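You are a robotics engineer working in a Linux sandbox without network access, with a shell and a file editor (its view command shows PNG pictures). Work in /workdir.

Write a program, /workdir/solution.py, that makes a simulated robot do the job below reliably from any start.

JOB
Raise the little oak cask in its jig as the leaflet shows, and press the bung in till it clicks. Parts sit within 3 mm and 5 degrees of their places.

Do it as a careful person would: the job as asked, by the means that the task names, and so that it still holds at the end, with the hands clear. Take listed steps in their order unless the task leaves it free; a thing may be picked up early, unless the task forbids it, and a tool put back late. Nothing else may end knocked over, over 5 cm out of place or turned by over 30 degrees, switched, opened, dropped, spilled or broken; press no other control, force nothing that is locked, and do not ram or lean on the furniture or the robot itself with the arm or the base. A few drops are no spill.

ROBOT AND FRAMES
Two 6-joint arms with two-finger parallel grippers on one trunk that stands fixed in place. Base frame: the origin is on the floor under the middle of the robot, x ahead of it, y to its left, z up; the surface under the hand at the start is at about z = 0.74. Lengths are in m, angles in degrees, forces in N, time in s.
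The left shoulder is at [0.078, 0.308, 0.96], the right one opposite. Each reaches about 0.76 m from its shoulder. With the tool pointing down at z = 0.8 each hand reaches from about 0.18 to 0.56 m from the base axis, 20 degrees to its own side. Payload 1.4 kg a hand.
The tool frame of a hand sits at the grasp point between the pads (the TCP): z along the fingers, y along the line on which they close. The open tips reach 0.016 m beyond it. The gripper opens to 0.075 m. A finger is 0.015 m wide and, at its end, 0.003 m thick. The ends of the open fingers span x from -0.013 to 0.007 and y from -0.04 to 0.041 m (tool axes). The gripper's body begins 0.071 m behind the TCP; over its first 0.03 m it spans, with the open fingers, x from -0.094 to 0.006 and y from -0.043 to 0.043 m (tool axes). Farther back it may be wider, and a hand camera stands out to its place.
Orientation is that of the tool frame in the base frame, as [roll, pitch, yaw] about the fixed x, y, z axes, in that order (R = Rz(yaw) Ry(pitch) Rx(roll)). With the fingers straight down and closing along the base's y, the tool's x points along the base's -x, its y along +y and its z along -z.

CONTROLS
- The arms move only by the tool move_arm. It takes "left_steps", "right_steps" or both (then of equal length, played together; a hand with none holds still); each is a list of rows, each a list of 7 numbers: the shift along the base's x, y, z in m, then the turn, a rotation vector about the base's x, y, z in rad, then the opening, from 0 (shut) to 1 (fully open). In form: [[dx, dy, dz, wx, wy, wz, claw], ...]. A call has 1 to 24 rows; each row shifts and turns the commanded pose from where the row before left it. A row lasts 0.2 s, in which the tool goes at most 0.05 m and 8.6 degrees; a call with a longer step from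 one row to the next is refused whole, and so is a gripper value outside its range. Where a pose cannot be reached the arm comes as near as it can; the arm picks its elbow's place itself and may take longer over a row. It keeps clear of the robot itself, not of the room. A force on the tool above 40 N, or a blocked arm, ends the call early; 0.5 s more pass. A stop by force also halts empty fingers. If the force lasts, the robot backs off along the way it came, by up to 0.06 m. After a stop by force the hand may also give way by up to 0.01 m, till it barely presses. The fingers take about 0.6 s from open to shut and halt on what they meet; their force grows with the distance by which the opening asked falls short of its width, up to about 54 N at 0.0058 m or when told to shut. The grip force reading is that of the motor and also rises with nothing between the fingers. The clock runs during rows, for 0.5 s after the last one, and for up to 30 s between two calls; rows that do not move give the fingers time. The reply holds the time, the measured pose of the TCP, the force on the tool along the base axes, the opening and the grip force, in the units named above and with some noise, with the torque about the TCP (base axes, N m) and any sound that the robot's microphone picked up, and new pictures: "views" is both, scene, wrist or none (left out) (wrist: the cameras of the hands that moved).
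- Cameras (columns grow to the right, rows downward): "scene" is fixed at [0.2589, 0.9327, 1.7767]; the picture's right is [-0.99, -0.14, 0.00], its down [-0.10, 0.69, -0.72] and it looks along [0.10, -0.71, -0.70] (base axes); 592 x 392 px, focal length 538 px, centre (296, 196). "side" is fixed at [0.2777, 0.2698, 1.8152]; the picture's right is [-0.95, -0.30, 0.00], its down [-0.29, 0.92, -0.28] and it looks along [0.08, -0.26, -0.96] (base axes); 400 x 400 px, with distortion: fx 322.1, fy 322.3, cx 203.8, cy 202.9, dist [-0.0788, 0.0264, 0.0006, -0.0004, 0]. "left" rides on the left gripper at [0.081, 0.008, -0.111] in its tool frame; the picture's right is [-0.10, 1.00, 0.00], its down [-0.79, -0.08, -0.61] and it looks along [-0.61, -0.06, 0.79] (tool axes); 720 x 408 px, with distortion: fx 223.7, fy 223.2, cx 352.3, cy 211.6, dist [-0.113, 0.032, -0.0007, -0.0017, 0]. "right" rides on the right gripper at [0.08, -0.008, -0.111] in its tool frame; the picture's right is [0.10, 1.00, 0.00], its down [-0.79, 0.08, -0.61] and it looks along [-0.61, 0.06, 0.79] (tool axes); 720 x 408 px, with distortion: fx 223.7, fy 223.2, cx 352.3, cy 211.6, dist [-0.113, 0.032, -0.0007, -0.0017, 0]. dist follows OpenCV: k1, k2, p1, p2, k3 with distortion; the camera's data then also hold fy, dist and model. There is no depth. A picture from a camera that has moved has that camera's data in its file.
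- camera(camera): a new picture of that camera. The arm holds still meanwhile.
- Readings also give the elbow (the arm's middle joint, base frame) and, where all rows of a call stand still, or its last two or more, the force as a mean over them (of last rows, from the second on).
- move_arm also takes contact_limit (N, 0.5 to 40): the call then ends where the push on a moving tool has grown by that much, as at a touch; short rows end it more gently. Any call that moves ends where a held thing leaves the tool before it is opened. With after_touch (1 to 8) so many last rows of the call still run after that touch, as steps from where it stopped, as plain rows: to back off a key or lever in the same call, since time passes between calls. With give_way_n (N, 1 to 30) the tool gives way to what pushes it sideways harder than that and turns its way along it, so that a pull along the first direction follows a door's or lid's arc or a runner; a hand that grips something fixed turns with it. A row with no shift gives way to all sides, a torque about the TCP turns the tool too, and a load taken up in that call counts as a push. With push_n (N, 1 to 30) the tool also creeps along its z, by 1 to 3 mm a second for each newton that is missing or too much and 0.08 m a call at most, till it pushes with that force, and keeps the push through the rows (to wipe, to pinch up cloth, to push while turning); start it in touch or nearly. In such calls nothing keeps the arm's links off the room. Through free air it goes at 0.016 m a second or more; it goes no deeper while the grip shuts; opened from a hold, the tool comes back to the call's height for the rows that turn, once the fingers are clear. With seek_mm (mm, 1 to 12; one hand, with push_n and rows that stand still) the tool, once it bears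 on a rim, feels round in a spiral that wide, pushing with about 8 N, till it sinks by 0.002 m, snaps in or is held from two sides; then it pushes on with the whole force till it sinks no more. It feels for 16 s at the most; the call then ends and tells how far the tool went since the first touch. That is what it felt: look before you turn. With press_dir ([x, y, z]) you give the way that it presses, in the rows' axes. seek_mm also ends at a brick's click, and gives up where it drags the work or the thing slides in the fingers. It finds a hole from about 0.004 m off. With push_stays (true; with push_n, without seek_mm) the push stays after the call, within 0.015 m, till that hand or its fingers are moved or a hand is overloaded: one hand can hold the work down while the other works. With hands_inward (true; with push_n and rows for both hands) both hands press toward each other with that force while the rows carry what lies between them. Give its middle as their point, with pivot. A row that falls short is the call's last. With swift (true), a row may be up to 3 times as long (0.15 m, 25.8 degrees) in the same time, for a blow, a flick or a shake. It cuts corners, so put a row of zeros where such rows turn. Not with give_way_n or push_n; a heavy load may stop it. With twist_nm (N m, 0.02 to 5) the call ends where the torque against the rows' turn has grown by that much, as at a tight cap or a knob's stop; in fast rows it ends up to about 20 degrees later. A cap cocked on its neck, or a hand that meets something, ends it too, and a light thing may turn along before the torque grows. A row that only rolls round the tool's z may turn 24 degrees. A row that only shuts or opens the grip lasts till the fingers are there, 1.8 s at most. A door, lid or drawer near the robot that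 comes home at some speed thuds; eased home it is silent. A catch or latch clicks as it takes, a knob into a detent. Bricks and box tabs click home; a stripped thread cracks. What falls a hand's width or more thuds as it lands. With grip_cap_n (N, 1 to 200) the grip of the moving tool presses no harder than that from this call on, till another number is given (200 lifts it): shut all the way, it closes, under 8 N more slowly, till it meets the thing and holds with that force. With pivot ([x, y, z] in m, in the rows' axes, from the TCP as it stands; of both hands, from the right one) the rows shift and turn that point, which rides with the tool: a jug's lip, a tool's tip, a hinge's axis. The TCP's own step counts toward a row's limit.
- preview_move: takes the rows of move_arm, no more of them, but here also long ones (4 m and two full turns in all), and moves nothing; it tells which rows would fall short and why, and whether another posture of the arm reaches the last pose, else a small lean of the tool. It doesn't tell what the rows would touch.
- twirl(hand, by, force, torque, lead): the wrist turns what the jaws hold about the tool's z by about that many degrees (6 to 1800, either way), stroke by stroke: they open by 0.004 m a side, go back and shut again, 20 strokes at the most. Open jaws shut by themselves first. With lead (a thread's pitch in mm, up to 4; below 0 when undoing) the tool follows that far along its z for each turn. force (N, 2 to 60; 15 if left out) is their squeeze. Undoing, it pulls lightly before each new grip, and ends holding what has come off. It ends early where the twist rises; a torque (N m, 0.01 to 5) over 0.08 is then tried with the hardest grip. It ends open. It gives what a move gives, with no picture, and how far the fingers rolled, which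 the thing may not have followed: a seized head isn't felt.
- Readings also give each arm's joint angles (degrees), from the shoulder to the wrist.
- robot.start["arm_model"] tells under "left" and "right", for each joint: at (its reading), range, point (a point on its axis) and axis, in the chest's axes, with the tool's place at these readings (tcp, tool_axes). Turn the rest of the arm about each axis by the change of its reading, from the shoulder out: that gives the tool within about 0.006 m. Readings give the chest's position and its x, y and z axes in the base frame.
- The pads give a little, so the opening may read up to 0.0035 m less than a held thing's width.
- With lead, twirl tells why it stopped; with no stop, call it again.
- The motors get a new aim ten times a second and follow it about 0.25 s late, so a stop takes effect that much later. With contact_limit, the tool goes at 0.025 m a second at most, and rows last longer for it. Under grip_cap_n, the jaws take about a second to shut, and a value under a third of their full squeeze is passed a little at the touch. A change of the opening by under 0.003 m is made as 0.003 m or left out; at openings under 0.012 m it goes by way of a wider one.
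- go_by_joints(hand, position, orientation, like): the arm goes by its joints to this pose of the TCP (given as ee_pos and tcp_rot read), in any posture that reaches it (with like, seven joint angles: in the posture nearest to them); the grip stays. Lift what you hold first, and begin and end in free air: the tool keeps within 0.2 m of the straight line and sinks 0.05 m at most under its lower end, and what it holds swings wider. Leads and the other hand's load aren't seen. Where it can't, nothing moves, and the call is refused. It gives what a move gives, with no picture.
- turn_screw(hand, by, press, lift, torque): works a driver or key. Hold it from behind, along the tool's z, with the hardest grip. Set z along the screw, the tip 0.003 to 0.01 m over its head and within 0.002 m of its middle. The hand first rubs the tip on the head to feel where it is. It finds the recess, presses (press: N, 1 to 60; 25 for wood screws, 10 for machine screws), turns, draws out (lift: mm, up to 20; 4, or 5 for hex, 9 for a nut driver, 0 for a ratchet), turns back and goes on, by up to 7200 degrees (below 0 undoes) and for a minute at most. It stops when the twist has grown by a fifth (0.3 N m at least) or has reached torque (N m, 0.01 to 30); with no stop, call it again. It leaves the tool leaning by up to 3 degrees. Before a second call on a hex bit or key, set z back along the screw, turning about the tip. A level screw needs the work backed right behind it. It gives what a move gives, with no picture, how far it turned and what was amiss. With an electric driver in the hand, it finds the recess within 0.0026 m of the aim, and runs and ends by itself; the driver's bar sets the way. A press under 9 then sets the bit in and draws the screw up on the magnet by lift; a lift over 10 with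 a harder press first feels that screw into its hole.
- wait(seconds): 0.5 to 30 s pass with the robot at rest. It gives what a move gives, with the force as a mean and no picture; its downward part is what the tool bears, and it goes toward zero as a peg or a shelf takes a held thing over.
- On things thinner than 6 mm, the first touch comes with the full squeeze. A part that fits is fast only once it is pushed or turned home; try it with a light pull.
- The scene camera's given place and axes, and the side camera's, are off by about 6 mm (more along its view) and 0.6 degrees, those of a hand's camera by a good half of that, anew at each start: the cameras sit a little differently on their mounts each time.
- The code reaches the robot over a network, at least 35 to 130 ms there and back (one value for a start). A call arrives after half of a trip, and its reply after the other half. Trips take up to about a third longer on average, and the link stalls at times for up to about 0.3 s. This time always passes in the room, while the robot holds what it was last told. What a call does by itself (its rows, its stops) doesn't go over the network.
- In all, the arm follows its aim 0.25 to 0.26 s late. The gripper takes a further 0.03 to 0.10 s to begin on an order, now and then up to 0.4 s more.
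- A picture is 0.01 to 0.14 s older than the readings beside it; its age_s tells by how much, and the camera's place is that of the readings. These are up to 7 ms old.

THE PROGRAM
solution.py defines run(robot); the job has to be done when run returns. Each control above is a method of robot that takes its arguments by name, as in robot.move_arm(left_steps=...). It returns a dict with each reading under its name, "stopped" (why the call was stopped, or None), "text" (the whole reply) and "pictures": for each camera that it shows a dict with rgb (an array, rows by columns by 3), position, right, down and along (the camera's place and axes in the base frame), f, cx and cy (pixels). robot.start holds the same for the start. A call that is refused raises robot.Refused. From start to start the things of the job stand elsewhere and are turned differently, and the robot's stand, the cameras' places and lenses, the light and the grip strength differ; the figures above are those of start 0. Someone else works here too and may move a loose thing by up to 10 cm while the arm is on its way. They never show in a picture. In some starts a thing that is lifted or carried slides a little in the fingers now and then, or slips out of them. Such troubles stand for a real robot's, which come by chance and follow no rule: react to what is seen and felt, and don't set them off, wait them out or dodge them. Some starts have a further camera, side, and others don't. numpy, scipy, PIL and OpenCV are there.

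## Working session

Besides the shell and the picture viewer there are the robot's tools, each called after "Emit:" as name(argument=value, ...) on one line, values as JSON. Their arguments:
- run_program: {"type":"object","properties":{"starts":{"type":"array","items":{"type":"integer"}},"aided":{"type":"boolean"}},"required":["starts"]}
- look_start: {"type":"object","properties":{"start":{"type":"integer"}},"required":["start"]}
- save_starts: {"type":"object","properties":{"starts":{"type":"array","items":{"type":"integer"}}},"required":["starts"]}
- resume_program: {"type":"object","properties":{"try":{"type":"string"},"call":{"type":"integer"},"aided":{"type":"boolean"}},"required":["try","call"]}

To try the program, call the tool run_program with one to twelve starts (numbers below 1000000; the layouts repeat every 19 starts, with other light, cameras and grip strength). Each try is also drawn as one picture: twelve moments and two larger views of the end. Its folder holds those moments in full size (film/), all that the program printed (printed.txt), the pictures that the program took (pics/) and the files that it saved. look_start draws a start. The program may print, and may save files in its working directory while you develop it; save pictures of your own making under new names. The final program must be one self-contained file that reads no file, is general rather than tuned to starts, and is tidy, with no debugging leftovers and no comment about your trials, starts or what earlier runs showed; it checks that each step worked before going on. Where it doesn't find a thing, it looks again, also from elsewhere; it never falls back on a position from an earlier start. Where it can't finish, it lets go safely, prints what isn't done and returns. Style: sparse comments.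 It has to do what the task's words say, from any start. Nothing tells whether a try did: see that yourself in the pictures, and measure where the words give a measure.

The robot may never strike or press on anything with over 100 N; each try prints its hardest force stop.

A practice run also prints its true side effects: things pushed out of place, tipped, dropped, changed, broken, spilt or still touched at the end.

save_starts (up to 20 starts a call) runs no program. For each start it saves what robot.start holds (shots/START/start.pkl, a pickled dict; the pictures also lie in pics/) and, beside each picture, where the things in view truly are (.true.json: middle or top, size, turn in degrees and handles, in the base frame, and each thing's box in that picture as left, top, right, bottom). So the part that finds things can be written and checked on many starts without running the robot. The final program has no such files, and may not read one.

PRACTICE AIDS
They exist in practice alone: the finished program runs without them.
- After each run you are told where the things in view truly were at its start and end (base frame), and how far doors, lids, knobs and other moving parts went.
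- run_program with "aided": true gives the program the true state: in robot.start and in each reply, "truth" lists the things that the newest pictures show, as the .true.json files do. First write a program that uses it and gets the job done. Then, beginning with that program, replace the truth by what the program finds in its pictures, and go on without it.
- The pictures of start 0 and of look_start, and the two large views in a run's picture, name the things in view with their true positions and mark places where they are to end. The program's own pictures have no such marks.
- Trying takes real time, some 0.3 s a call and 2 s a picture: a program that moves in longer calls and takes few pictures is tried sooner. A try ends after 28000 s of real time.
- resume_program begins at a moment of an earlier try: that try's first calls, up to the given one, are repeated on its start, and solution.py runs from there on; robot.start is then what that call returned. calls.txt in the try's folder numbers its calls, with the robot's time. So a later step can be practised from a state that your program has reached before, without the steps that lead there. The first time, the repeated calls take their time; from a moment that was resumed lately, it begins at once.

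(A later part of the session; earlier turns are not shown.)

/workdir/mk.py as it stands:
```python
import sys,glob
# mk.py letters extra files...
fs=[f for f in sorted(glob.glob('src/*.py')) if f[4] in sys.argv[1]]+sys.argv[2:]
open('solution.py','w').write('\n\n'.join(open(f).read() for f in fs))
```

```bash
cd /workdir && ls && wc -l src/*.py && cat go.sh
```

```text
aim.py
aims.py
ba.py
ba0.py
ba1.pkl
ba1.py
ba2.pkl
ba2.py
bah.pkl
bah.py
base.py
bias.py
c1.txt
c2.txt
cal2.py
cal_1.pkl
cal_12.pkl
cal_14.pkl
cal_2.pkl
cal_3.pkl
cal_9.pkl
calib.py
calib0.py
colour.pkl
d2.py
d3.py
d4.py
d5.py
d6.py
d7.pkl
d7.py
d8.py
dev.py
dyn.pkl
dyn.py
exp
fake.py
final.py
fit.py
fit1.py
fit2.py
fit3.py
geo.py
go.sh
lib.py
mk.py
mon.sh
mon.txt
mont.py
pics
plot.py
poses.pkl
press.py
rect.py
ring.py
runs
see.py
shots
shots.py
showv.py
slips.py
solution.py
src
src_old1
src_old2
src_old3
src_old4
src_old5
src_old6
src_old7
src_old8
start0
t1.py
t10.py
t11.py
t12.py
t13.py
t14.py
t15.py
t16.pkl
t16.py
t17.py
t18.py
t19.py
t2.py
t20.py
t21.py
t22.pkl
t22.py
t23.py
t24.py
t25.py
t26.py
t27.py
t28.py
t29.py
t3.py
t30.py
t31.py
t32.py
t33.py
t34.py
t35.py
t36.py
t37.py
t38.py
t39.py
t4.py
t40.py
t5.py
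t6.py
t7.py
t8.py
t9.py
tapstat.py
tr.py
v
v3.pkl
vis.py
world.py
z2.py
zoom.py
zv.py
   71 src/a_math.py
   66 src/b_chain.py
  140 src/c_arm.py
  235 src/d_mesh.py
   81 src/e_kit.py
  194 src/f_track.py
  117 src/g_hand.py
   52 src/h_room.py
  147 src/i_bench.py
  137 src/j_move.py
  172 src/k_grip.py
  532 src/l_job.py
   11 src/z_run.py
 1955 total
#!/bin/bash
# go.sh [UNTIL] [run step]
python3 mk.py abcdefghijklmnopq exp/devrun.py
[ -n "$1" ] && sed -i "s/UNTIL=99/UNTIL=$1/" solution.py
[ -n "$2" ] && sed -i "s/RESUME=None/RESUME=('$2',$3)/" solution.py && grep "STEP $3\b" runs/$2/notes.txt
python3 -c "import ast;ast.parse(open('solution.py').read())"
```

```bash
cd /workdir && cat src/l_job.py
```

```text
AROUND = spins(*range(0, 360, 10))
ORDER = [20, 60, 340, 300, 260, 100, 220, 140, 180]
# Height of each part's seat above the jig's floor, in mm.
SEATS = {'foot hoop': 0, 'bottom': -4, 'waist hoop': 36, 'chest hoop': 90, 'top hoop': 124, 'head': 132}
# Radius and height of the rim on which a part may be pressed, and how far above its seat it may hang.
RIMS = {'foot hoop': (53, 16, 12), 'bottom': (0, 34, 6), 'waist hoop': (58, 14, 10), 'chest hoop': (58, 14, 50),
        'top hoop': (53.5, 16, 16), 'head': (16, 29, 8), 'bung': (0, 28, 6)}
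STAIRS = {'foot hoop': [(48, [2, 2, 5], 1), (17, [1, 1, 3], 2)], 'bottom': [(14, [1.5, 1.5, 3], 1)],
          'waist hoop': [(15, [1, 1, 3], 2)]}
FLAT_PLAY, STAVE_PLAY = spread([0.9, 0.9, 0.1], [0.1, 0.1, 1.5]), spread([1, 1, 0.1], [1, 1, 2])


def pinch(radius, height, depth, leeway=2):
    options = box((90, -90), range(10, 51, 5))
    return Hold([grasp((radius * MM, 0, height * MM), side, lean, depth * MM) for side, lean in options],
                0.1 * ((options[:, 1] - 25) / 20) ** 2, 20, 1.2, 54, leeway)


def across(top, depth, opening, width, force, leans, sides=(90, -90), best=25, spare=20, lie=np.eye(4)):
    options = box(sides, leans)
    return Hold([lie @ grasp(np.array(top) * MM, side, lean, depth * MM) for side, lean in options],
                0.1 * ((options[:, 1] - best) / spare) ** 2, opening, width, force)


def lying(alongs, height, depth, opening, width):
    options = box(alongs, range(-30, 41, 10))
    return Hold([grasp(np.array([0, along, height]) * MM, 90, lean, depth * MM) for along, lean in options],
                0.1 * (options[:, 1] / 30) ** 2, opening, width, 25, 1)


STAVE = across((-0.6, 0, 140), 13, 28, 8.7, 35, range(20, 55, 3))
PARTS = {
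    'foot hoop': ('small hoop', pinch(53, 16, 11)),
    'bottom': ('bottom', across((0, 0, 34), 11, 75, 63, 30, range(10, 51, 5), (0, 180))),
    'waist hoop': ('large hoop', pinch(58, 14, 9.5)),
    'chest hoop': ('large hoop', pinch(58, 14, 6, 1)),
    'top hoop': ('small hoop', pinch(53, 16, 6, 1)),
    'head': ('head', across((0, 0, 29), 11, 60, 39.3, 30, range(15, 46, 5))),
    'bung': ('bung', across((0, 0, 28), 12, 44, 26.4, 15, range(32, 39, 2), best=33, spare=1.5)),
}
EASY_HOLDS = {'bung': across((0, 0, 28), 10, 36, 26.4, 15, range(5, 51, 5)),
              'bung on its side': lying([0], 19, 12, 40, 26.4),
              'stave on its back': lying((-35, 30, 40), 12, 10.5, 52, 38),
              'stave on its face': lying((-35, -10, 10, 30, 40), 16, 12, 52, 38.5),
              'stave on its side': across((-0.6, 0, 140), 13, 24, 8.7, 35, range(40, 76, 5), best=55,
                                          lie=FALLEN['stave on its side'][1])}


def label(name):
    return f'stave at {name} degrees' if name in ORDER else name


def about(point_mm, R):
    return pose(np.array(point_mm) * MM, R) @ pose(-np.array(point_mm) * MM)


def alike(kind):
    """The motions after which a thing of that kind looks the same."""
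    if kind in FALLEN:
        whole, lie = FALLEN[kind]
        return spins(0) + [lie @ about((0, 0, 70), turn('x', 180)) @ inv(lie)] * (whole == 'stave')
    return {'bottom': spins(0, 180), 'stave': spins(0)}.get(kind, AROUND)


def ways_out(thing):
    """Ways to lift a thing. A stave jams if its top is pulled aside before it has risen; the pads may be askew."""
    if thing.kind != 'stave':
        return level_ways(alike(thing.kind), 0, 18, 45)
    back, tilts = -np.sign(thing.T[0, 0]), {(-1.5, -1, 0): 0, (-1.2, 1, 6): 0.2}
    options = list(product(tilts, (0, 3, 6, 9)))
    return Ways([[pose((0, 0, h * MM), turn('y', back * tilt)) @ about((0, 0, pivot), turn('y', back * askew))
                  for h, pivot, tilt in zip((0, 22, 55), (134, 180, 134), row)] for row, askew in options],
                [tilts[row] + (askew / 7) ** 2 for row, askew in options])


def in_ring(out, along, up, roll=0, tilt=0):
    """A stave's pose against its slot, in mm and degrees."""
    swing = pose((-RING, 0, 0), turn('z', np.degrees(along * MM / RING)))
    return swing @ pose((RING + out * MM, 0, up * MM), turn('xy', (-roll, tilt)))


def neighbours(azimuth):
    """Whether the slots on either side are filled before this one."""
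    return [(azimuth + step) % 360 in ORDER[:ORDER.index(azimuth)] for step in (-40, 40)]


def slot_ways(azimuth):
    """Ways into a slot of the ring, keeping away from the neighbours that stand by then."""
    right, left = neighbours(azimuth)
    if right and left:
        return Ways([[in_ring(out, 0, up, 0, tilt) for out, up, tilt in
                      ((0, 5, 0.3), (1, 24, 1.3), (3, 58, 4), (13, 84, high_tilt))] for high_tilt in (6, 10)], [0, 0.03])
    away = right - left
    sides = sorted({0, away}) if away else [-1, 0, 1]
    rolls = sorted({(s * a + 0.4 * away, s * b) for s in sides for a, b in ((0, 0), (0, 7), (2, 10), (4, 14), (6, 16))})
    poses, drawback = [], []
    for (roll, high_roll), (tilt, high_tilt) in product(rolls, [(0, 0), (0, 6), (-1.5, -4)] + [(-3, -9)] * (not away)):
        roll -= away * 0.36 * tilt
        poses.append([in_ring(0, 0, 5, roll, tilt), in_ring(-1, 3 * away, 24, roll + 0.15 * (high_roll - roll), tilt),
                      in_ring(-2, 9 * away, 62, high_roll, high_tilt)])
        drawback.append((roll / 6) ** 2 + (tilt / 4) ** 2 + (abs(high_roll) + abs(high_tilt)) / 150)
    return Ways(poses, drawback)


class Cooper(Handler):
    def __init__(self, robot):
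        super().__init__(robot)
        self.fitted = {}

    @property
    def ring(self):
        return {azimuth: self.fitted[azimuth] for azimuth in ORDER if azimuth in self.fitted}

    @property
    def jig(self):
        return self.all('jig')[0]

    def spare(self, kind):
        return [thing for thing in self.all(kind) if not thing.carrier]

    def seat(self, name):
        """Where a part belongs; a stave's name is its bearing in the ring."""
        if name in ORDER:
            return self.jig.T @ pose(polar(RING, name), turn('z', name))
        if name == 'bung':
            return self.fitted['head'].T @ pose((0, 0, 0.015))
        return self.jig.T @ pose((0, 0, SEATS[name] * MM))

    def fetch(self, things, hold, seat, ways_in, bias=lambda thing: 0):
        """Chooses a thing, a hand and a grip that suit both the taking and the placing, and takes the thing up."""
        plans = []
        for hand in self.left, self.right:
            if hand.held:
                self.park(hand.mate)
                return hand
        for hand in self.left, self.right:
            placing = self.effort(hand, seat, ways_in, hold.grips, hold.opening, self.obstacles())[0] + hold.drawback
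            grips = hold.grips[np.isfinite(placing)]
            for thing in things if len(grips) else []:
                ways = ways_out(thing)
                taking, best = self.effort(hand, footing(thing), ways, grips, hold.opening, self.obstacles(thing))
                cost = taking + placing[np.isfinite(placing)] + bias(thing)
                plans.append((cost.min(), hand, thing, ways.poses[best[cost.argmin()]], grips[cost.argmin()]))
        cost, hand, thing, way, grip = min(plans, key=lambda plan: plan[0], default=[np.inf] * 5)
        if cost == np.inf:
            raise Awkward('no way to take a part to its place')
        note('plan', cost, hand.name, thing.kind, thing.T[:2, 3] * 1000, 'lean', np.degrees(np.arccos(-grip[2, 2])), offset(np.eye(4), way[0])[3:])
        self.park(hand.mate)
        self.take(hand, thing, way, grip, hold)
        return hand

    def bring(self, hand, seat, ways):
        """Carries the held thing to the mouth of the best way into its seat, and returns that way."""
        thing, hold, way = hand.held, hand.hold, None
        for _ in range(3):
            cost, best = self.effort(hand, seat(), ways, inv(thing.local)[None], hold.opening, self.obstacles())
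            if way is not None and cost > 0.7 * self.effort(
                    hand, seat(), Ways([way]), inv(thing.local)[None], hold.opening, self.obstacles())[0] - 0.3:
                break
            way = ways.poses[best[0]]
            note('way', cost, *[offset(np.eye(4), T)[3:] for T in way], hand.solve(seat() @ way @ inv(thing.local))[:, 2])
            self.travel(hand, seat() @ way[-1] @ inv(thing.local))
            self.check(hand)
        return way

    def set_down(self, hand, ways, drop=2):
        """Sets the held thing down by the best of some ways, which are given in the room's frame."""
        thing = hand.held
        if self.effort(hand, np.eye(4), ways, inv(thing.local)[None], hand.hold.opening, self.obstacles())[0] == np.inf:
            raise Awkward('no way to set a part down')
        way = self.bring(hand, lambda: np.eye(4), ways)
        self.lower(hand, lambda T: T, [(T, tolerance, 2) for T, tolerance in zip(way[::-1], (2, 1.2, 1.5))])
        self.release(hand, spread(2, 2))
        hand.rise(0.045)
        thing.put(raised(way[0], -drop * MM), spread([2, 2, 1], [1, 1, 3]))

    def shift(self, thing, hold):
        """Moves a thing to a free place on the table, where it is easier to take."""
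        spots = box([0.38, 0.41], np.arange(-0.42, 0.33, 0.04), [TABLE_Z])
        room = clearance([Solid(thing.mesh.dots)], pose(spots), self.obstacles(thing), 0.03, 0)
        spots = spots[room > room.max() - 0.005]
        spots = spots[np.argsort(norm(spots - thing.T[:3, 3], axis=1))[:6]]
        ways = level_ways([a @ b @ c for a, b, c in product(pose(spots), spins(0, 180), alike(thing.kind))], 2, 20, 45)
        hand = self.fetch([thing], hold, np.eye(4), ways)
        self.set_down(hand, ways)
        self.watch(hand, thing)
        raise Setback('a part had to be moved to where it is easier to take')

    def free_slots(self):
        slots = [t.T @ spin @ slot for t in self.things for slot in SLOTS.get(t.kind, []) for spin in spins(0, 180)]
        return [slot for slot in slots if all(norm((t.T - slot)[:2, 3]) > 0.045 for t in self.all('stave'))]

    def stand_up(self, thing):
        """Stands a fallen stave in a rack, or a fallen bung in its hole."""
        (kind, lie), hold = FALLEN[thing.kind], EASY_HOLDS[thing.kind]
        if kind == 'stave':
            drop, stairs, seats = 18, [(1, 0, 18), (1.7, 0, 31), (2.5, 0, 55)], self.free_slots()
        else:
            drop, stairs = 3, [(0, 0, 9), (0, 0, 18), (0, 0, 32)]
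            seats = self.seat('bung') @ AROUND
        ways = Ways([seat @ pose(np.array(stairs) * MM) @ inv(lie) for seat in seats])
        try:
            hand = self.fetch([thing], hold, np.eye(4), ways)
            self.set_down(hand, ways, drop)
        except Awkward:
            self.shift(thing, hold)
        thing.kind, thing.mesh = kind, MESH[kind]
        thing.put(thing.T @ lie, spread([1.5, 2, 1], [2, 2, 3]))
        self.view(hand, apply(thing.T, thing.mesh.dots.mean(0)), 0.22, 50)
        self.watch(hand, thing)
        note('stood up', thing.seen, thing.T[:3, 3] * 1000)

    def carry(self, name, lowest, highest):
        """Takes a round part and holds it above its seat. Returns the hand and the turn that the part is to have."""
        kind, hold = PARTS[name]
        ways = level_ways(alike(kind), lowest, (lowest + highest) / 2, highest)
        if not (self.spare(kind) or self.left.held or self.right.held):
            self.survey([kind])
        try:
            hand = self.fetch(self.spare(kind), hold, self.seat(name), ways,
                              lambda thing: name in ('foot hoop', 'waist hoop') and thing.T[1, 3] < 0)
        except Awkward:
            self.shift(self.spare(kind)[0], EASY_HOLDS.get(kind, hold))
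        return hand, pose(R=self.bring(hand, lambda: self.seat(name), ways)[0, :3, :3])

    def let_go(self, hand, name, seat, play, rise, things=()):
        """Lets the held part fall into its seat and looks at it there."""
        thing = self.fitted[name] = hand.held
        self.release(hand, play)
        thing.seat(seat, play, self.jig)
        hand.rise(rise)
        self.watch(hand, thing, *things)
        note('let go', thing.kind, thing.seen, thing.shown, offset(seat, thing.T))

    def lay(self, name):
        """Lays a hoop or the bottom in the jig."""
        stairs = STAIRS[name] + [(3, [0.6, 0.6, 2.5], 2)]
        hand, yaw = self.carry(name, 2, stairs[0][0] + 20)
        self.lower(hand, lambda up: self.seat(name) @ raised(yaw, up * MM), stairs)
        self.let_go(hand, name, self.seat(name) @ yaw, FLAT_PLAY, 0.035 + stairs[0][0] * MM / 2)

    def sits(self, name):
        thing, seat = self.fitted[name], self.seat(name)
        miss = offset(seat, thing.T)
        return thing.seen > 0.45 and norm(miss[:2]) < 3 and abs(miss[2]) < 1.6 and slant(seat, thing.T) < 2

    def prospects(self, azimuth):
        """For each spare stave, how hard the later slots are to fill with the others."""
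        staves, later = self.spare('stave'), ORDER[ORDER.index(azimuth) + 1:]
        cost, points = np.full((len(later), len(staves)), 3.0), crust([self.jig])
        for hand in self.left, self.right:
            taking = np.array([self.effort(hand, footing(t), ways_out(t), STAVE.grips, 0.02, points)[0] for t in staves])
            for row, slot in zip(cost, later):
                placing = self.effort(hand, self.seat(slot), slot_ways(slot), STAVE.grips, 0.02, points)[0]
                row[:] = np.minimum(row, (taking + placing).min(1))
        others = (np.delete(cost, k, 1) for k in range(len(staves)))
        return {t: rest[linear_sum_assignment(rest)].sum() for t, rest in zip(staves, others)}

    def stand(self, azimuth):
        """Takes a stave from a rack and stands it in the groove between the foot hoop and the bottom."""
        def seat():
            return self.seat(azimuth)

        def groove():
            hoop, bottom = (offset(seat(), t.T)[0] + RING / MM for t in floor)
            along = 0.5 - wrap(azimuth) / 220
            if len(beside) == 2:
                along = np.clip(np.mean([offset(self.seat(a), self.ring[a].T @ pose((0, 0, 0.05)))[1] for a in beside]), -2, 2)
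            return seat() @ in_ring(min((hoop + bottom) / 2 + 0.2, hoop + 0.5), along, 0)

        floor = [self.fitted[name] for name in ('foot hoop', 'bottom')]
        beside = [a for a in self.ring if abs(wrap(a - azimuth)) == 40]
        near = floor + [self.fitted[name] for name in ['waist hoop'] + beside]
        ways, away = slot_ways(azimuth), -np.diff(np.array(neighbours(azimuth), int))[0]
        for neighbour in beside:
            self.plumb(neighbour)
        prospects = {} if self.left.held or self.right.held else self.prospects(azimuth)
        hand = self.fetch(self.spare('stave'), STAVE, seat(), ways, prospects.get)
        thing = hand.held
        way = self.bring(hand, seat, ways)
        for T in way[:1:-1] if len(beside) == 2 else []:
            self.lower(hand, lambda _: groove() @ T, [(0, [2, 1.2, 4], 2)], near)
        self.convey(hand, groove() @ way[1])
        spin = wrap(2 * bearing(inv(self.jig.T) @ floor[1].T)) / 2
        sidestep = away * np.clip(0.8 + 0.5 * away * spin, 0.4, 2.5)
        for stair in (21, [0.7, 1, 2.5], 3), (13, [1, 1.3, 2.5], 1), (6, [1.2, 1, 3], 1):
            self.lower(hand, lambda up: groove() @ in_ring(0, sidestep * (up > 10), up - 5) @ way[0], [stair], near)
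            if any(self.slumps(a) for a in beside):
                raise Setback('a neighbour has been pushed in')
        note('floor', offset(seat(), groove())[:2], *[offset(self.jig.T, t.T)[:3] for t in floor], sidestep)
        miss = offset(seat(), thing.T)
        if miss[2] > 13 or norm(miss[:2]) > 5:
            raise Setback('the stave does not go into the groove')
        self.let_go(hand, azimuth, groove(), STAVE_PLAY, 0.022, near)

    def slumps(self, azimuth):
        return self.ring[azimuth].seen > 0.5 and offset(self.seat(azimuth), self.ring[azimuth].T)[4] < -4

    def plumb(self, azimuth, least_seen=0):
        """Makes sure that a stave stands. One that leans into the cask is drawn back, one that hangs high pressed down."""
        stave = self.ring[azimuth]
        for tries in range(4):
            if not tries and stave.seen >= least_seen and not self.slumps(azimuth) and abs(offset(self.seat(azimuth), stave.T)[2]) < 2.5:
                return
            self.examine(stave, azimuth)
            miss = offset(self.seat(azimuth), stave.T)
            if stave.seen < 0.4:
                break
            if self.slumps(azimuth):
                hand = self.touch(lambda: apply(stave.T, (-0.018, 0, 0.126)), range(-90, 91, 15), [stave])
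                free = clearance(finger_solids(0), hand.T, apply(stave.T, stave.mesh.dots))[0]
                hand.through(pose(polar(free - 0.13 * np.radians(miss[4]) + 0.002, azimuth)) @ hand.T, step=0.004)
            elif miss[2] > 2.5:
                hand = self.touch(lambda: apply(stave.T, (0, 0, STAVE_HEIGHT)), range(-90, 91, 15), [stave])
                hand.through(raised(hand.T, -0.012 - miss[2] * MM))
            else:
                stave.seat(stave.T, STAVE_PLAY, self.jig)
                return
            hand.rise(0.04)
        raise Failed('a stave does not stand in its place')

    def girth(self, height, radius):
        """Points on the outside of the staves at that height, in the jig's frame."""
        arc = np.array([polar(radius, a) + (0, 0, height) for a in (-13, 13)]) * MM - (RING, 0, 0)
        return np.vstack([apply(inv(self.jig.T) @ self.ring[a].T, arc) for a in sorted(self.ring)]) * (1, 1, 0)

    def crown(self, height=140, radius=51):
        """Level pose on the staves' tops, in the middle of the smallest circle round them at that height, and its radius."""
        middles = box(np.arange(-4, 4.1, 0.1), np.arange(-4, 4.1, 0.1), [0]) * MM
        radii = cdist(middles, self.girth(height, radius)) / MM
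        best = np.exp((radii - radius) / 0.7).sum(1).argmin()
        return self.jig.T @ pose(middles[best] + (0, 0, STAVE_HEIGHT)), radii[best].max()

    def leans(self, tag):
        note('leans', tag, norm(self.girth(140, 51), axis=1).reshape(-1, 2).mean(1) / MM - 51, offset(self.jig.T, self.crown()[0])[:2],
             self.crown()[1], self.crown(124, 53.4)[1], np.array([self.ring[a].seen for a in sorted(self.ring)]))

    def hoop(self, name):
        """Slips a hoop over the staves' tops, its far side first, and lets it fall onto its ledge."""
        def goal(stair):
            out, up, tilt = stair
            return self.crown()[0] @ yaw @ pose((out * MM, 0, up * MM)) @ about((55, 0, 0), turn('y', -tilt))

        staves = list(self.ring.values())
        hand, yaw = self.carry(name, 137 - SEATS[name], 165 - SEATS[name])
        for _ in range(2):
            self.watch(hand, *staves)
        self.leans('before')
        if name == 'chest hoop':
            self.lower(hand, goal, [((0, 5, 0), [1, 1, 2.5], 2), ((0, -5, 0), [1, 1, 1.5], 2)], staves)
            self.leans('around')
            for _ in range(5):
                if self.crown(124, 53.4)[1] < 55.8:
                    break
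                points = self.girth(140, 51).reshape(-1, 2, 3).mean(1)
                worst = points[norm(points, axis=1).argmax()]
                aside = self.jig.T @ pose(-worst / norm(worst) * 0.0055 + (0, 0, STAVE_HEIGHT - 0.005)) @ yaw
                self.lower(hand, lambda _: aside, [(0, [1, 1, 1.5], 1)], staves)
                self.leans('pushed')
            self.lower(hand, goal, [((0.8, -6, 0), [0.8, 0.8, 1.5], 2)], staves)
        else:
            self.lower(hand, goal, [((-1.5, 9, 3), [0.8, 0.7, 2], 2), ((-1.5, 2.5, 3), [0.8, 0.6, 1.3], 2),
                                    ((1.5, 2, 3), [0.8, 0.6, 1.3], 2), ((0.8, -4, 1.5), [0.8, 0.8, 1.5], 2),
                                    ((0.3, -7, 0.5), [1, 1, 1.5], 1)], staves)
        self.leans('last')
        self.let_go(hand, name, self.seat(name) @ yaw, FLAT_PLAY, 0.03, staves)

    def examine(self, thing, name):
        """Looks at a part from farther off, and finds out how it lies if it is not in its seat."""
        seat = self.seat(name)
        hand = min(self.left, self.right, key=lambda h: norm((h.T - seat)[:3, 3]) + bool(h.held))
        if norm((hand.mate.T - seat)[:2, 3]) < 0.2:
            self.park(hand.mate)
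        at = seat[:3, 3] + (0, 0, 0.09 if name in ORDER else 0.02)
        self.view(hand, at, 0.17, 45)
        picture = self.watch(hand, thing, *self.ring.values())
        if thing.seen < 0.65 and name in RIMS:
            room = RIMS[name][2] / 2
            thing.put(seat @ pose((0, 0, room * MM), thing.local[:3, :3]), spread([1.5, 1.5, 0.7 * room], [4, 4, 0]), self.jig)
            self.update(hand, picture, [thing], rough=True)
        note('examined', name, thing.seen, thing.shown, offset(seat, thing.T)[:3], slant(seat, thing.T))

    def bed(self, name):
        """Makes sure that a part sits. One that hangs askew is pressed at its highest point, stroking outwards."""
        def spot():
            return thing.T[:3, 3] + thing.T[:3, 2] * height * MM + out * radius * MM

        thing, (radius, height, _) = self.fitted[name], RIMS[name]
        if thing.seen > 0.75 and self.sits(name):
            return
        for _ in range(4):
            self.examine(thing, name)
            if self.sits(name):
                thing.seat(thing.T, FLAT_PLAY, self.jig)
                return
            out = np.array([0, 0, 1]) - thing.T[:3, 2] * thing.T[2, 2]
            out /= norm(out)
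            side = np.degrees(np.arctan2(out[1], out[0]))
            hand = self.touch(spot, side + np.array([-120, -90, -60, 60, 90, 120]), [thing])
            hand.through(raised(hand.T, -0.01), pose(polar(0.004 * ('hoop' in name), side)) @ raised(hand.T, -0.018))
            hand.rise(0.045)
        raise Failed(f'the {name} does not sit in its place')

    def close(self, name):
        """Lays the head in the cask's mouth."""
        hand, yaw = self.carry(name, 2, 32)
        self.lower(hand, lambda up: self.crown()[0] @ raised(yaw, (up - 8) * MM),
                   [(13, [1, 1, 2.5], 2), (4, [1, 1, 2], 1)], [*self.ring.values(), self.fitted['top hoop']])
        self.let_go(hand, name, self.crown()[0] @ raised(yaw, -0.008), FLAT_PLAY, 0.03)

    def press(self, hand, posture, forces):
        """Presses the held bung down harder and harder till it clicks, and eases off again."""
        with suppress(Halted):
            for force in forces:
                if not hand.clicked():
                    hand.bear(posture, apply(hand.held.T, (0, 0, 0.022)), force)
                    note('press', force, hand.reply[hand.name + '_ft_force'], hand.T[:3, 3] * 1000, hand.motor, hand.heard)
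        with suppress(Halted):
            hand.bear(posture, apply(hand.held.T, (0, 0, 0.022)), 0)

    def stop(self, name):
        """Feels the bung into its hole and presses it home, holding it upright all the while."""
        def above(up):
            return self.seat(name) @ yaw @ pose((across_mm * MM, along_mm * MM, up * MM))

        def height():
            if hand.clicked():
                return 0
            self.watch(hand, head)
            self.make_sure(hand)
            note('bung', offset(above(0), bung.T), bung.seen, head.seen, offset(self.seat('head'), head.T)[:3])
            return offset(above(0), bung.T)[2]

        head = self.fitted['head']
        hand, yaw = self.carry(name, 6, 32)
        bung, hand.heard = hand.held, ''
        for across_mm, along_mm in (0, 0), (0, 1.8), (0, -1.8), (1.8, 0), (-1.8, 0), (0, 3.5), (0, -3.5):
            self.lower(hand, above, [(22, [2, 2, 3], 1), (16, [1, 1, 2], 2)], [head])
            posture = hand.motor
            self.press(hand, posture, (2, 4, 6, 8))
            for grip in (35, 45, 54) if height() < 10 else ():
                with suppress(Halted):
                    hand.fingers(0, grip_cap_n=grip)
                self.press(hand, posture, range(6, 27, 2))
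                up = height()
                if up < 1:
                    self.let_go(hand, name, self.seat(name) @ yaw, FLAT_PLAY, 0.03, [head])
                    return
                hand.through(above(up) @ inv(bung.local))
                posture = hand.motor
            hand.fingers(0, grip_cap_n=hand.hold.force)
            hand.through(above(22) @ inv(bung.local))
        raise Setback('the bung does not go in')

    def landed(self, thing, name):
        """Whether a part that has slipped out above its seat has fallen into it."""
        seat = self.seat(name)
        if thing.kind in FALLEN or norm((thing.T - seat)[:2, 3]) > 0.025:
            return False
        if name not in ORDER:
            seat = seat @ pose((0, 0, 0.006 * (name == 'bung')), turn('z', bearing(inv(seat) @ thing.T)))
        thing.seat(seat, STAVE_PLAY if name in ORDER else FLAT_PLAY, self.jig)
        self.examine(thing, name)
        if thing.seen > 0.5 and name == 'bung':
            thing.put(thing.T, spread(1, 3), follows=thing.motion())
        elif thing.seen > 0.5:
            self.fitted[name] = thing
        return thing.seen > 0.5

    def recover(self, name):
        """After a setback, lifts what a hand still holds, finds again what it has lost, and stands that up."""
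        for hand in self.left, self.right:
            thing = hand.held
            if thing and self.holds(hand):
                hand.rise(0.03)
            elif thing:
                self.release(hand, spread(5, 5))
                note('dropped', thing.kind, thing.T[:3, 3] * 1000, thing.home[:3, 3] * 1000)
                hand.rise(0.04)
                near = thing.T[:3, 3] - (0.05 * (thing.kind == 'stave'), 0, 0)
                if not self.landed(thing, name):
                    thing.put(thing.home, spread([3, 3, 0.2], [2, 3, 4]))
                    self.seek(hand, thing, near)
        if self.lost and self.missing([self.lost]):
            self.survey([self.lost])
        for thing in self.things:
            if thing.kind in FALLEN:
                self.stand_up(thing)

    def attempt(self, step, name):
        for tries in range(10):
            try:
                if tries:
                    self.recover(name)
                if name not in self.fitted or step is Cooper.confirm:
                    step(self, name)
                return
            except (Halted, Setback) as trouble:
                note('setback', str(trouble))
                print(f'Setback with the {label(name)}: {trouble}.')
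        raise Failed('too many setbacks')

    def confirm(self, name):
        if name in ORDER:
            self.plumb(name, 0.6)
        else:
            self.bed(name)

    def fit(self, step, name):
        self.attempt(step, name)
        self.attempt(Cooper.confirm, name)

    def withdraw(self):
        """Puts back whatever is still held, and takes the hands clear."""
        for hand in self.left, self.right:
            with suppress(Failed, Halted, Setback):
                if hand.held and self.grips(hand):
                    self.set_down(hand, level_ways(hand.held.home @ alike(hand.held.kind), 2, 25, 55))
            if hand.held:
                self.release(hand, spread(5, 5))
            with suppress(Halted):
                if hand.T[2, 3] < 0.96:
                    hand.rise(0.03)
            with suppress(Halted):
                self.park(hand)

    def take_stock(self, _):
        self.survey([kind for kind in KIT if kind != 'bung'], thorough=True)


STEPS = ([(Cooper.lay, name) for name in STAIRS] + [(Cooper.stand, azimuth) for azimuth in ORDER] +
         [(Cooper.hoop, 'chest hoop'), (Cooper.hoop, 'top hoop'), (Cooper.close, 'head'), (Cooper.stop, 'bung')])
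```

```bash
cd /workdir && cat src/k_grip.py src/j_move.py src/z_run.py
```

```text
class Ways:
    """Ways out of a seat: for each, a few poses of the thing from seated to free, and its drawback."""

    def __init__(self, poses, drawback=0):
        self.poses, self.drawback = np.array(poses), np.zeros(len(poses)) + drawback


def spins(*yaws):
    return [pose(R=turn('z', yaw)) for yaw in yaws]


def level_ways(poses, *heights):
    return Ways([[raised(T, h * MM) for h in heights] for T in poses])


def within(T, shift_mm, turn_deg):
    """Weights that make a miss of the given size along the axes of T count as one."""
    return both(T[:3, :3].T) / spread(shift_mm, turn_deg)[:, None]


def offset(seat, T):
    """Shift in mm and turn in degrees of a pose against its seat, along the seat's axes."""
    return gap(np.eye(4), inv(seat) @ T) / spread(1, 1)


def slant(seat, T):
    return np.degrees(np.arccos(min(seat[:3, 2] @ T[:3, 2], 1)))


def footing(thing):
    """The pose that a thing has in the fingers; they level a fallen one, and draw a racked stave upright."""
    T = thing.T
    level = pose((*T[:2, 3], TABLE_Z), turn('z', bearing(T)))
    if thing.kind in FALLEN:
        return level
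    lean = offset(level, T)[4]
    return T @ pose(R=turn('y', -lean)) if thing.kind == 'stave' and 2 < abs(lean) < 15 else T


class Hold:
    """How a kind of thing is held: the possible tool poses on it, the opening to come with, and the squeeze."""

    def __init__(self, grips, drawback, opening, width, force, leeway=2):
        self.grips, self.drawback = np.array(grips), np.array(drawback)
        self.opening, self.width, self.force, self.leeway = opening * MM, width * MM, force, leeway


class Handler(Mover):
    """Takes things up, sets them down and presses on them."""

    def effort(self, hand, seat, ways, grips, opening, points):
        """For each grip, the strain of the best of the ways, and which way that is."""
        cost = self.strain(hand, (seat @ ways.poses)[:, :, None] @ grips, opening, points).max(1)
        cost += ways.drawback[:, None]
        return cost.min(0), cost.argmin(0)

    def settle(self, hand, goal, tolerance, things, rounds=3):
        """Looks and trims till the held thing, or else the tool, is at goal()."""
        for turns in range(rounds + 1):
            self.watch(hand, *things)
            if turns == rounds or not hand.trim(goal(), tolerance, hand.held.local if hand.held else np.eye(4)):
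                return

    def convey(self, hand, T):
        """Moves the held thing straight to a pose."""
        hand.through(T @ inv(hand.held.local))
        if norm(gap(hand.held.T, T)[:3]) > 0.013:
            raise Setback('something is in the way')

    def lower(self, hand, goal, stairs, things=()):
        """Brings the held thing down to goal(stair) stair by stair, setting it right on each."""
        thing = hand.held
        for stair, tolerance, rounds in stairs:
            if norm(gap(thing.T, goal(stair))[:3]) > 0.014:
                self.convey(hand, goal(stair))
            self.settle(hand, lambda: goal(stair), within(goal(stair), tolerance, [1.3, 1.3, 2]), things, rounds)
            note('stair', stair, offset(goal(stair), thing.T), thing.seen)
            self.make_sure(hand)

    def take(self, hand, thing, way, grip, hold):
        """Grips a thing and lifts it along a way."""
        hand.opening = min(hold.opening + 2 * norm(((footing(thing) - thing.T) @ grip)[:3, 3]), OPEN)
        self.travel(hand, footing(thing) @ way[2] @ grip)
        self.watch(hand, thing)
        if thing.hidden:
            self.view(hand, thing.T[:3, 3], 0.2, 85)
            self.watch(hand, thing)
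            self.travel(hand, footing(thing) @ way[2] @ grip)
        there = thing.seen > 0.4
        for T, tolerance, rounds in (way[1], [4, 4, 6], 1), (way[0], [1.8, 1.8, hold.leeway], 3):
            if not there:
                hand.through(footing(thing) @ way[2] @ grip)
                self.seek(hand, thing, thing.T[:3, 3])
                raise Setback('it has been moved')
            hand.through(footing(thing) @ T @ grip)
            self.settle(hand, lambda: footing(thing) @ T @ grip, within(thing.T, tolerance, 2.5), [thing], rounds)
            there = thing.seen > 0.4 or thing.hidden
        home = thing.home = footing(thing)
        miss = offset(hand.T, home @ way[0] @ grip) * [1, 0, 1, 0, 1, 0]
        if norm(miss[:3]) > 2 + hold.leeway:
            hand.through(home @ way[2] @ grip)
            raise Setback('the fingers do not get to their place')
        hand.relax()
        hand.held, hand.hold, hand.lost = thing, hold, False
        hand.fingers(0, grip_cap_n=hold.force)
        hand.fingers(0)
        note('grip', thing.kind, miss, hand.width)
        thing.put(hand.T @ twist(miss * spread(1, 1)) @ inv(grip), np.zeros(6), hand)
        thing.shake(spread([1.5, 0.7, 1], [1.5, 1.5, 2]))
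        if not self.grips(hand):
            raise Setback('the fingers have missed it')
        lifted = home @ way[1] @ inv(thing.local)
        for _ in range(3):
            hand.through(lifted)
            self.check(hand)
            firm = offset(thing.T, hand.T)[2] - grip[2, 3] / MM < 1.5 + hold.leeway
            if firm and offset(home @ way[1], thing.T)[2] > -12:
                hand.through(home @ way[2] @ inv(thing.local))
                return
            note('jam', firm, offset(home, thing.T))
            if not firm:
                break
            # It is cocked: bring its top back over its foot.
            lifted = pose(-thing.T[:3, 2] * (1, 1, 0) * grip[2, 3]) @ lifted
        hand.through(home @ way[0] @ inv(thing.local))
        self.release(hand, spread(2, 2))
        hand.through(home @ way[2] @ grip)
        raise Setback('it is jammed, or barely in the fingers')

    def check(self, hand):
        thing = hand.held
        thing.shake(spread(0.5, 1))
        self.watch(hand)
        note('held', thing.kind, thing.seen, thing.shown, hand.width, gap(np.eye(4), inv(thing.local)) / spread(1, 1))
        self.make_sure(hand)

    def grips(self, hand):
        return not hand.lost and abs(hand.width - hand.hold.width) < 0.0035

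    def holds(self, hand):
        return self.grips(hand) and (hand.held.seen > 0.35 or hand.held.hidden)

    def make_sure(self, hand):
        if not self.holds(hand):
            raise Setback('it is not in the fingers as it should be')

    def release(self, hand, sigma):
        thing = hand.held
        for _ in range(3):
            with suppress(Halted):
                hand.relax()
                hand.fingers(hand.hold.opening)
                break
        hand.held = None
        thing.put(thing.T, sigma, follows=thing.motion())

    def touch(self, spot, yaws, things):
        """Sets the shut fingertips just above a spot, given by spot(), and returns the hand."""
        tips = np.array([grasp(np.zeros(3), yaw, lean, 0) for yaw, lean in box(yaws, range(15, 66, 5))])
        ways, hands = level_ways(spins(0), 5, 30), [h for h in (self.left, self.right) if not h.held]
        cost = np.array([self.effort(h, pose(spot()), ways, tips, 0, self.obstacles())[0] for h in hands])
        if cost.min() == np.inf:
            raise Failed('a part that has to be pressed is out of reach')
        hand, tip = hands[cost.min(1).argmin()], tips[cost.min(0).argmin()]
        note('touch', hand.name, cost.min(), np.degrees(np.arccos(-tip[2, 2])))
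        self.park(hand.mate)
        hand.fingers(0, grip_cap_n=54)
        self.travel(hand, raised(pose(spot()), 0.025) @ tip)
        self.watch(hand, *things)
        hand.through(raised(pose(spot()), 0.006) @ tip)
        self.settle(hand, lambda: raised(pose(spot()), 0.003) @ tip, within(np.eye(4), [1, 1, 2.5], 4), things, 2)
        return hand
ROOM = 0.018


def grasp(top, yaw, lean, depth):
    """Tool pose with the pads centred on the point top and reaching that far below it."""
    outline = finger_outline(0)
    corners = np.r_[outline[2::-1, 0], outline[:3, 1]] @ downward(0, lean).T
    edge = np.vstack([np.linspace(a, b, 30) for a, b in zip(corners, corners[1:])])
    level = edge[:, 2].min() + depth
    touching = edge[edge[:, 2] <= level, 0]
    return pose(top, turn('z', yaw)) @ pose((-(touching.min() + touching.max()) / 2, 0, -level), downward(0, lean))


class Mover(Bench):
    """Plans and makes the moves through free air."""

    def obstacles(self, but=None):
        return crust([t for t in self.things if t is not but and not t.held])

    def strain(self, hand, tools, width, points, tight=0.005):
        """How awkward each tool pose is: near the end of the arm's reach or near things. Infinite if it cannot be."""
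        shape, tools = tools.shape[:-2], tools.reshape(-1, 4, 4)
        q = hand.solve(tools)
        slack = np.nan_to_num([(hand.chain.margin(q) - 2) / 10, (q[:, 2] - 26) / 28, (78 - abs(q[:, 4] - 90)) / 25,
                               q[:, 0] * 0 + 1, q[:, 0] * 0 + 1], nan=-1)
        ok = slack.min(0) > 0
        if ok.any():
            slack[3, ok] = clearance(finger_solids(width), tools[ok], points, tight) / tight
            slack[4, ok] = (clearance(hand.body, tools[ok], points, 0.02) - 0.004) / 0.014
        cost = (np.maximum(1 - slack, 0) ** 2).sum(0) + 0.05 * ((q[:, 4] - 90) ** 2 + 0.3 * q[:, 5] ** 2) / 50 ** 2
        return np.where(slack.min(0) > 0, cost, np.inf).reshape(shape)

    def route(self, hand, goal):
        """Postures to pass through so that the hand and its load keep clear of everything."""
        solids = hand.body + finger_solids(max(hand.width, hand.opening))
        if hand.held:
            solids.append(Solid(apply(hand.held.local, hand.held.mesh.dots)))
        points, other = self.obstacles(), hand.mate
        bones, ends, rng = skeleton(other.chain, other.q), np.array([hand.q, goal]), np.random.default_rng(0)

        def room(path):
            apart = cdist(skeleton(hand.chain, path).reshape(-1, 3), bones).reshape(len(path), -1).min(1)
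            return np.minimum(clearance(solids, hand.tool(path), points, ROOM + 0.002, TABLE_Z + 0.022), apart - 0.11)

        def free(a, b, wanted):
            path = between(a, b, 1.5)
            need = (at_ends - 0.002 + 0.0007 * np.abs(path[:, None] - ends).max(2)).min(1)
            return (room(path) > np.minimum(need, wanted)).all()

        def exits(q, wanted):
            moves = rng.uniform(-1, 1, (300, 6)) * [0.09, 0.08, 0.08, 0.25, 0.25, 0.25] + [-0.06, 0, 0.07, 0, 0, 0]
            tools = nudge(hand.tool(q), moves * rng.uniform(0.15, 1.5, (300, 1)))
            near = hand.solve(tools)
            near = np.r_[[q], near[(hand.chain.margin(near) > 3) & (near[:, 2] > 26) & (tools[:, 0, 3] > 0.24)][:90]]
            return near[room(near) > wanted][:30]

        at_ends = room(ends)
        for wanted in ROOM, 0.7 * ROOM, 0.45 * ROOM:
            if free(*ends, wanted):
                return ends
            nodes = np.vstack([ends] + [exits(q, wanted) for q in ends])
            length, tried = cdist(*[nodes * [2, 2, 1.5, 1, 1, 0.5]] * 2) + 8, np.eye(len(nodes), dtype=bool)
            for _ in range(400):
                way, before = [1], dijkstra(length, indices=0, return_predecessors=True)[1]
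                while way[0] > 0:
                    way.insert(0, before[way[0]])
                if way[0] < 0:
                    break
                for a, b in zip(way, way[1:]):
                    if not (tried[a, b] or free(nodes[a], nodes[b], wanted)):
                        length[a, b] = length[b, a] = np.inf
                        break
                    tried[a, b] = True
                else:
                    return nodes[way]
        raise Halted('no clear way')

    def travel(self, hand, T, **options):
        goal = hand.solve(T)
        if hand.chain.margin(goal) < 1:
            raise Halted('a pose was out of reach')
        way, path = self.route(hand, goal), []
        for a, b in zip(way, way[1:]):
            if np.abs(b - a).max() > 0:
                length = norm(np.diff(hand.tool(between(a, b, 3))[:, :3, 3], axis=0), axis=1).sum()
                path += list(a + (b - a) * eased(int(max(length / 0.028, np.abs(b - a).max() / 5.5)) + 3)[:, None])
        if path:
            hand.follow(path, **options)

    def park(self, hand):
        shoulder = hand.chain.point[0]
        T = pose(shoulder + (0.25, 0.4 * shoulder[1], 0.1), downward(60 * shoulder[1], 12))
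        if norm(gap(hand.tool(), T)[:3]) > 0.05:
            self.travel(hand, T, rest=0)

    def view(self, hand, at, distance, elevation, turn_by=0):
        """Goes to where the hand's camera has a clear sight of a point, from about that direction."""
        heading = turn_by + 90 * (at[1] - hand.chain.point[0, 1])
        options = box(range(-90, 91, 10), range(35, 86, 5), (12, 20, 28), np.array([0.85, 1, 1.15]) * distance)
        tools = np.array([pose(at - d * downward(h, 90 - e)[:, 2], downward(h, 90 - e - up)) for h, e, up, d in options])
        tools = tools @ pose(-hand.mount[:3, 3])
        wanted = (((options - (heading, elevation, 20, distance)) / (60, 25, 25, 0.4 * distance)) ** 2).sum(1)
        cost = wanted + self.strain(hand, tools, OPEN, self.obstacles(), 0.025)
        self.travel(hand, tools[cost.argmin()])

    def inspect(self, hand, x, y, distance, turn_by, elevation):
        self.view(hand, np.array([x, y, TABLE_Z]), distance, elevation, turn_by)
        self.scan(hand, hand.photo(), y)

    def survey(self, kinds, thorough=False):
        """Looks the table over till these kinds are all found, from other sides where the first looks do not do."""
        for hand in self.left, self.right:
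            self.park(hand)
        for turn_by, elevation, x in (0, 62, 0.45), (20, 72, 0.5), (-20, 60, 0.4), (0, 80, 0.58):
            for hand, places in (self.right, (-0.06, -0.26, -0.44)), (self.left, (0.02, 0.18, 0.33)):
                for y in places:
                    if thorough or self.missing(kinds):
                        self.inspect(hand, x, y, 0.42, turn_by, elevation)
                self.park(hand)
            thorough = False
        if self.missing(kinds):
            raise Failed('could not find: ' + ', '.join(self.missing(kinds)))

    def seek(self, hand, thing, near):
        """Finds a thing again that may no longer be where it was, looking first near that point."""
        if thing.kind == 'stave':
            self.view(hand, thing.T[:3, 3] + (0, 0, 0.06), 0.3, 50)
            self.watch(hand, thing)
            if thing.seen > 0.6:
                return
        self.things.remove(thing)
        self.lost = FALLEN.get(thing.kind, [thing.kind])[0]
        for distance, turn_by, elevation in (0.2 if self.lost == 'bung' else 0.36, 0, 68), (0.36, 25, 60), (0.36, -25, 75):
            if self.missing([self.lost]):
                self.inspect(hand, *near[:2], distance, turn_by, elevation)
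        if self.missing([self.lost]):
            self.survey([self.lost])
def run(robot):
    job, left = Cooper(robot), list(STEPS)
    try:
        job.attempt(Cooper.take_stock, 'kit')
        while left:
            job.fit(*left[0])
            del left[0]
        print('The cask is raised, and the bung is home.')
    except Exception as trouble:
        print(f'Stopped: {trouble}. Not done: {", ".join(label(name) for _, name in left)}.')
    job.withdraw()
```

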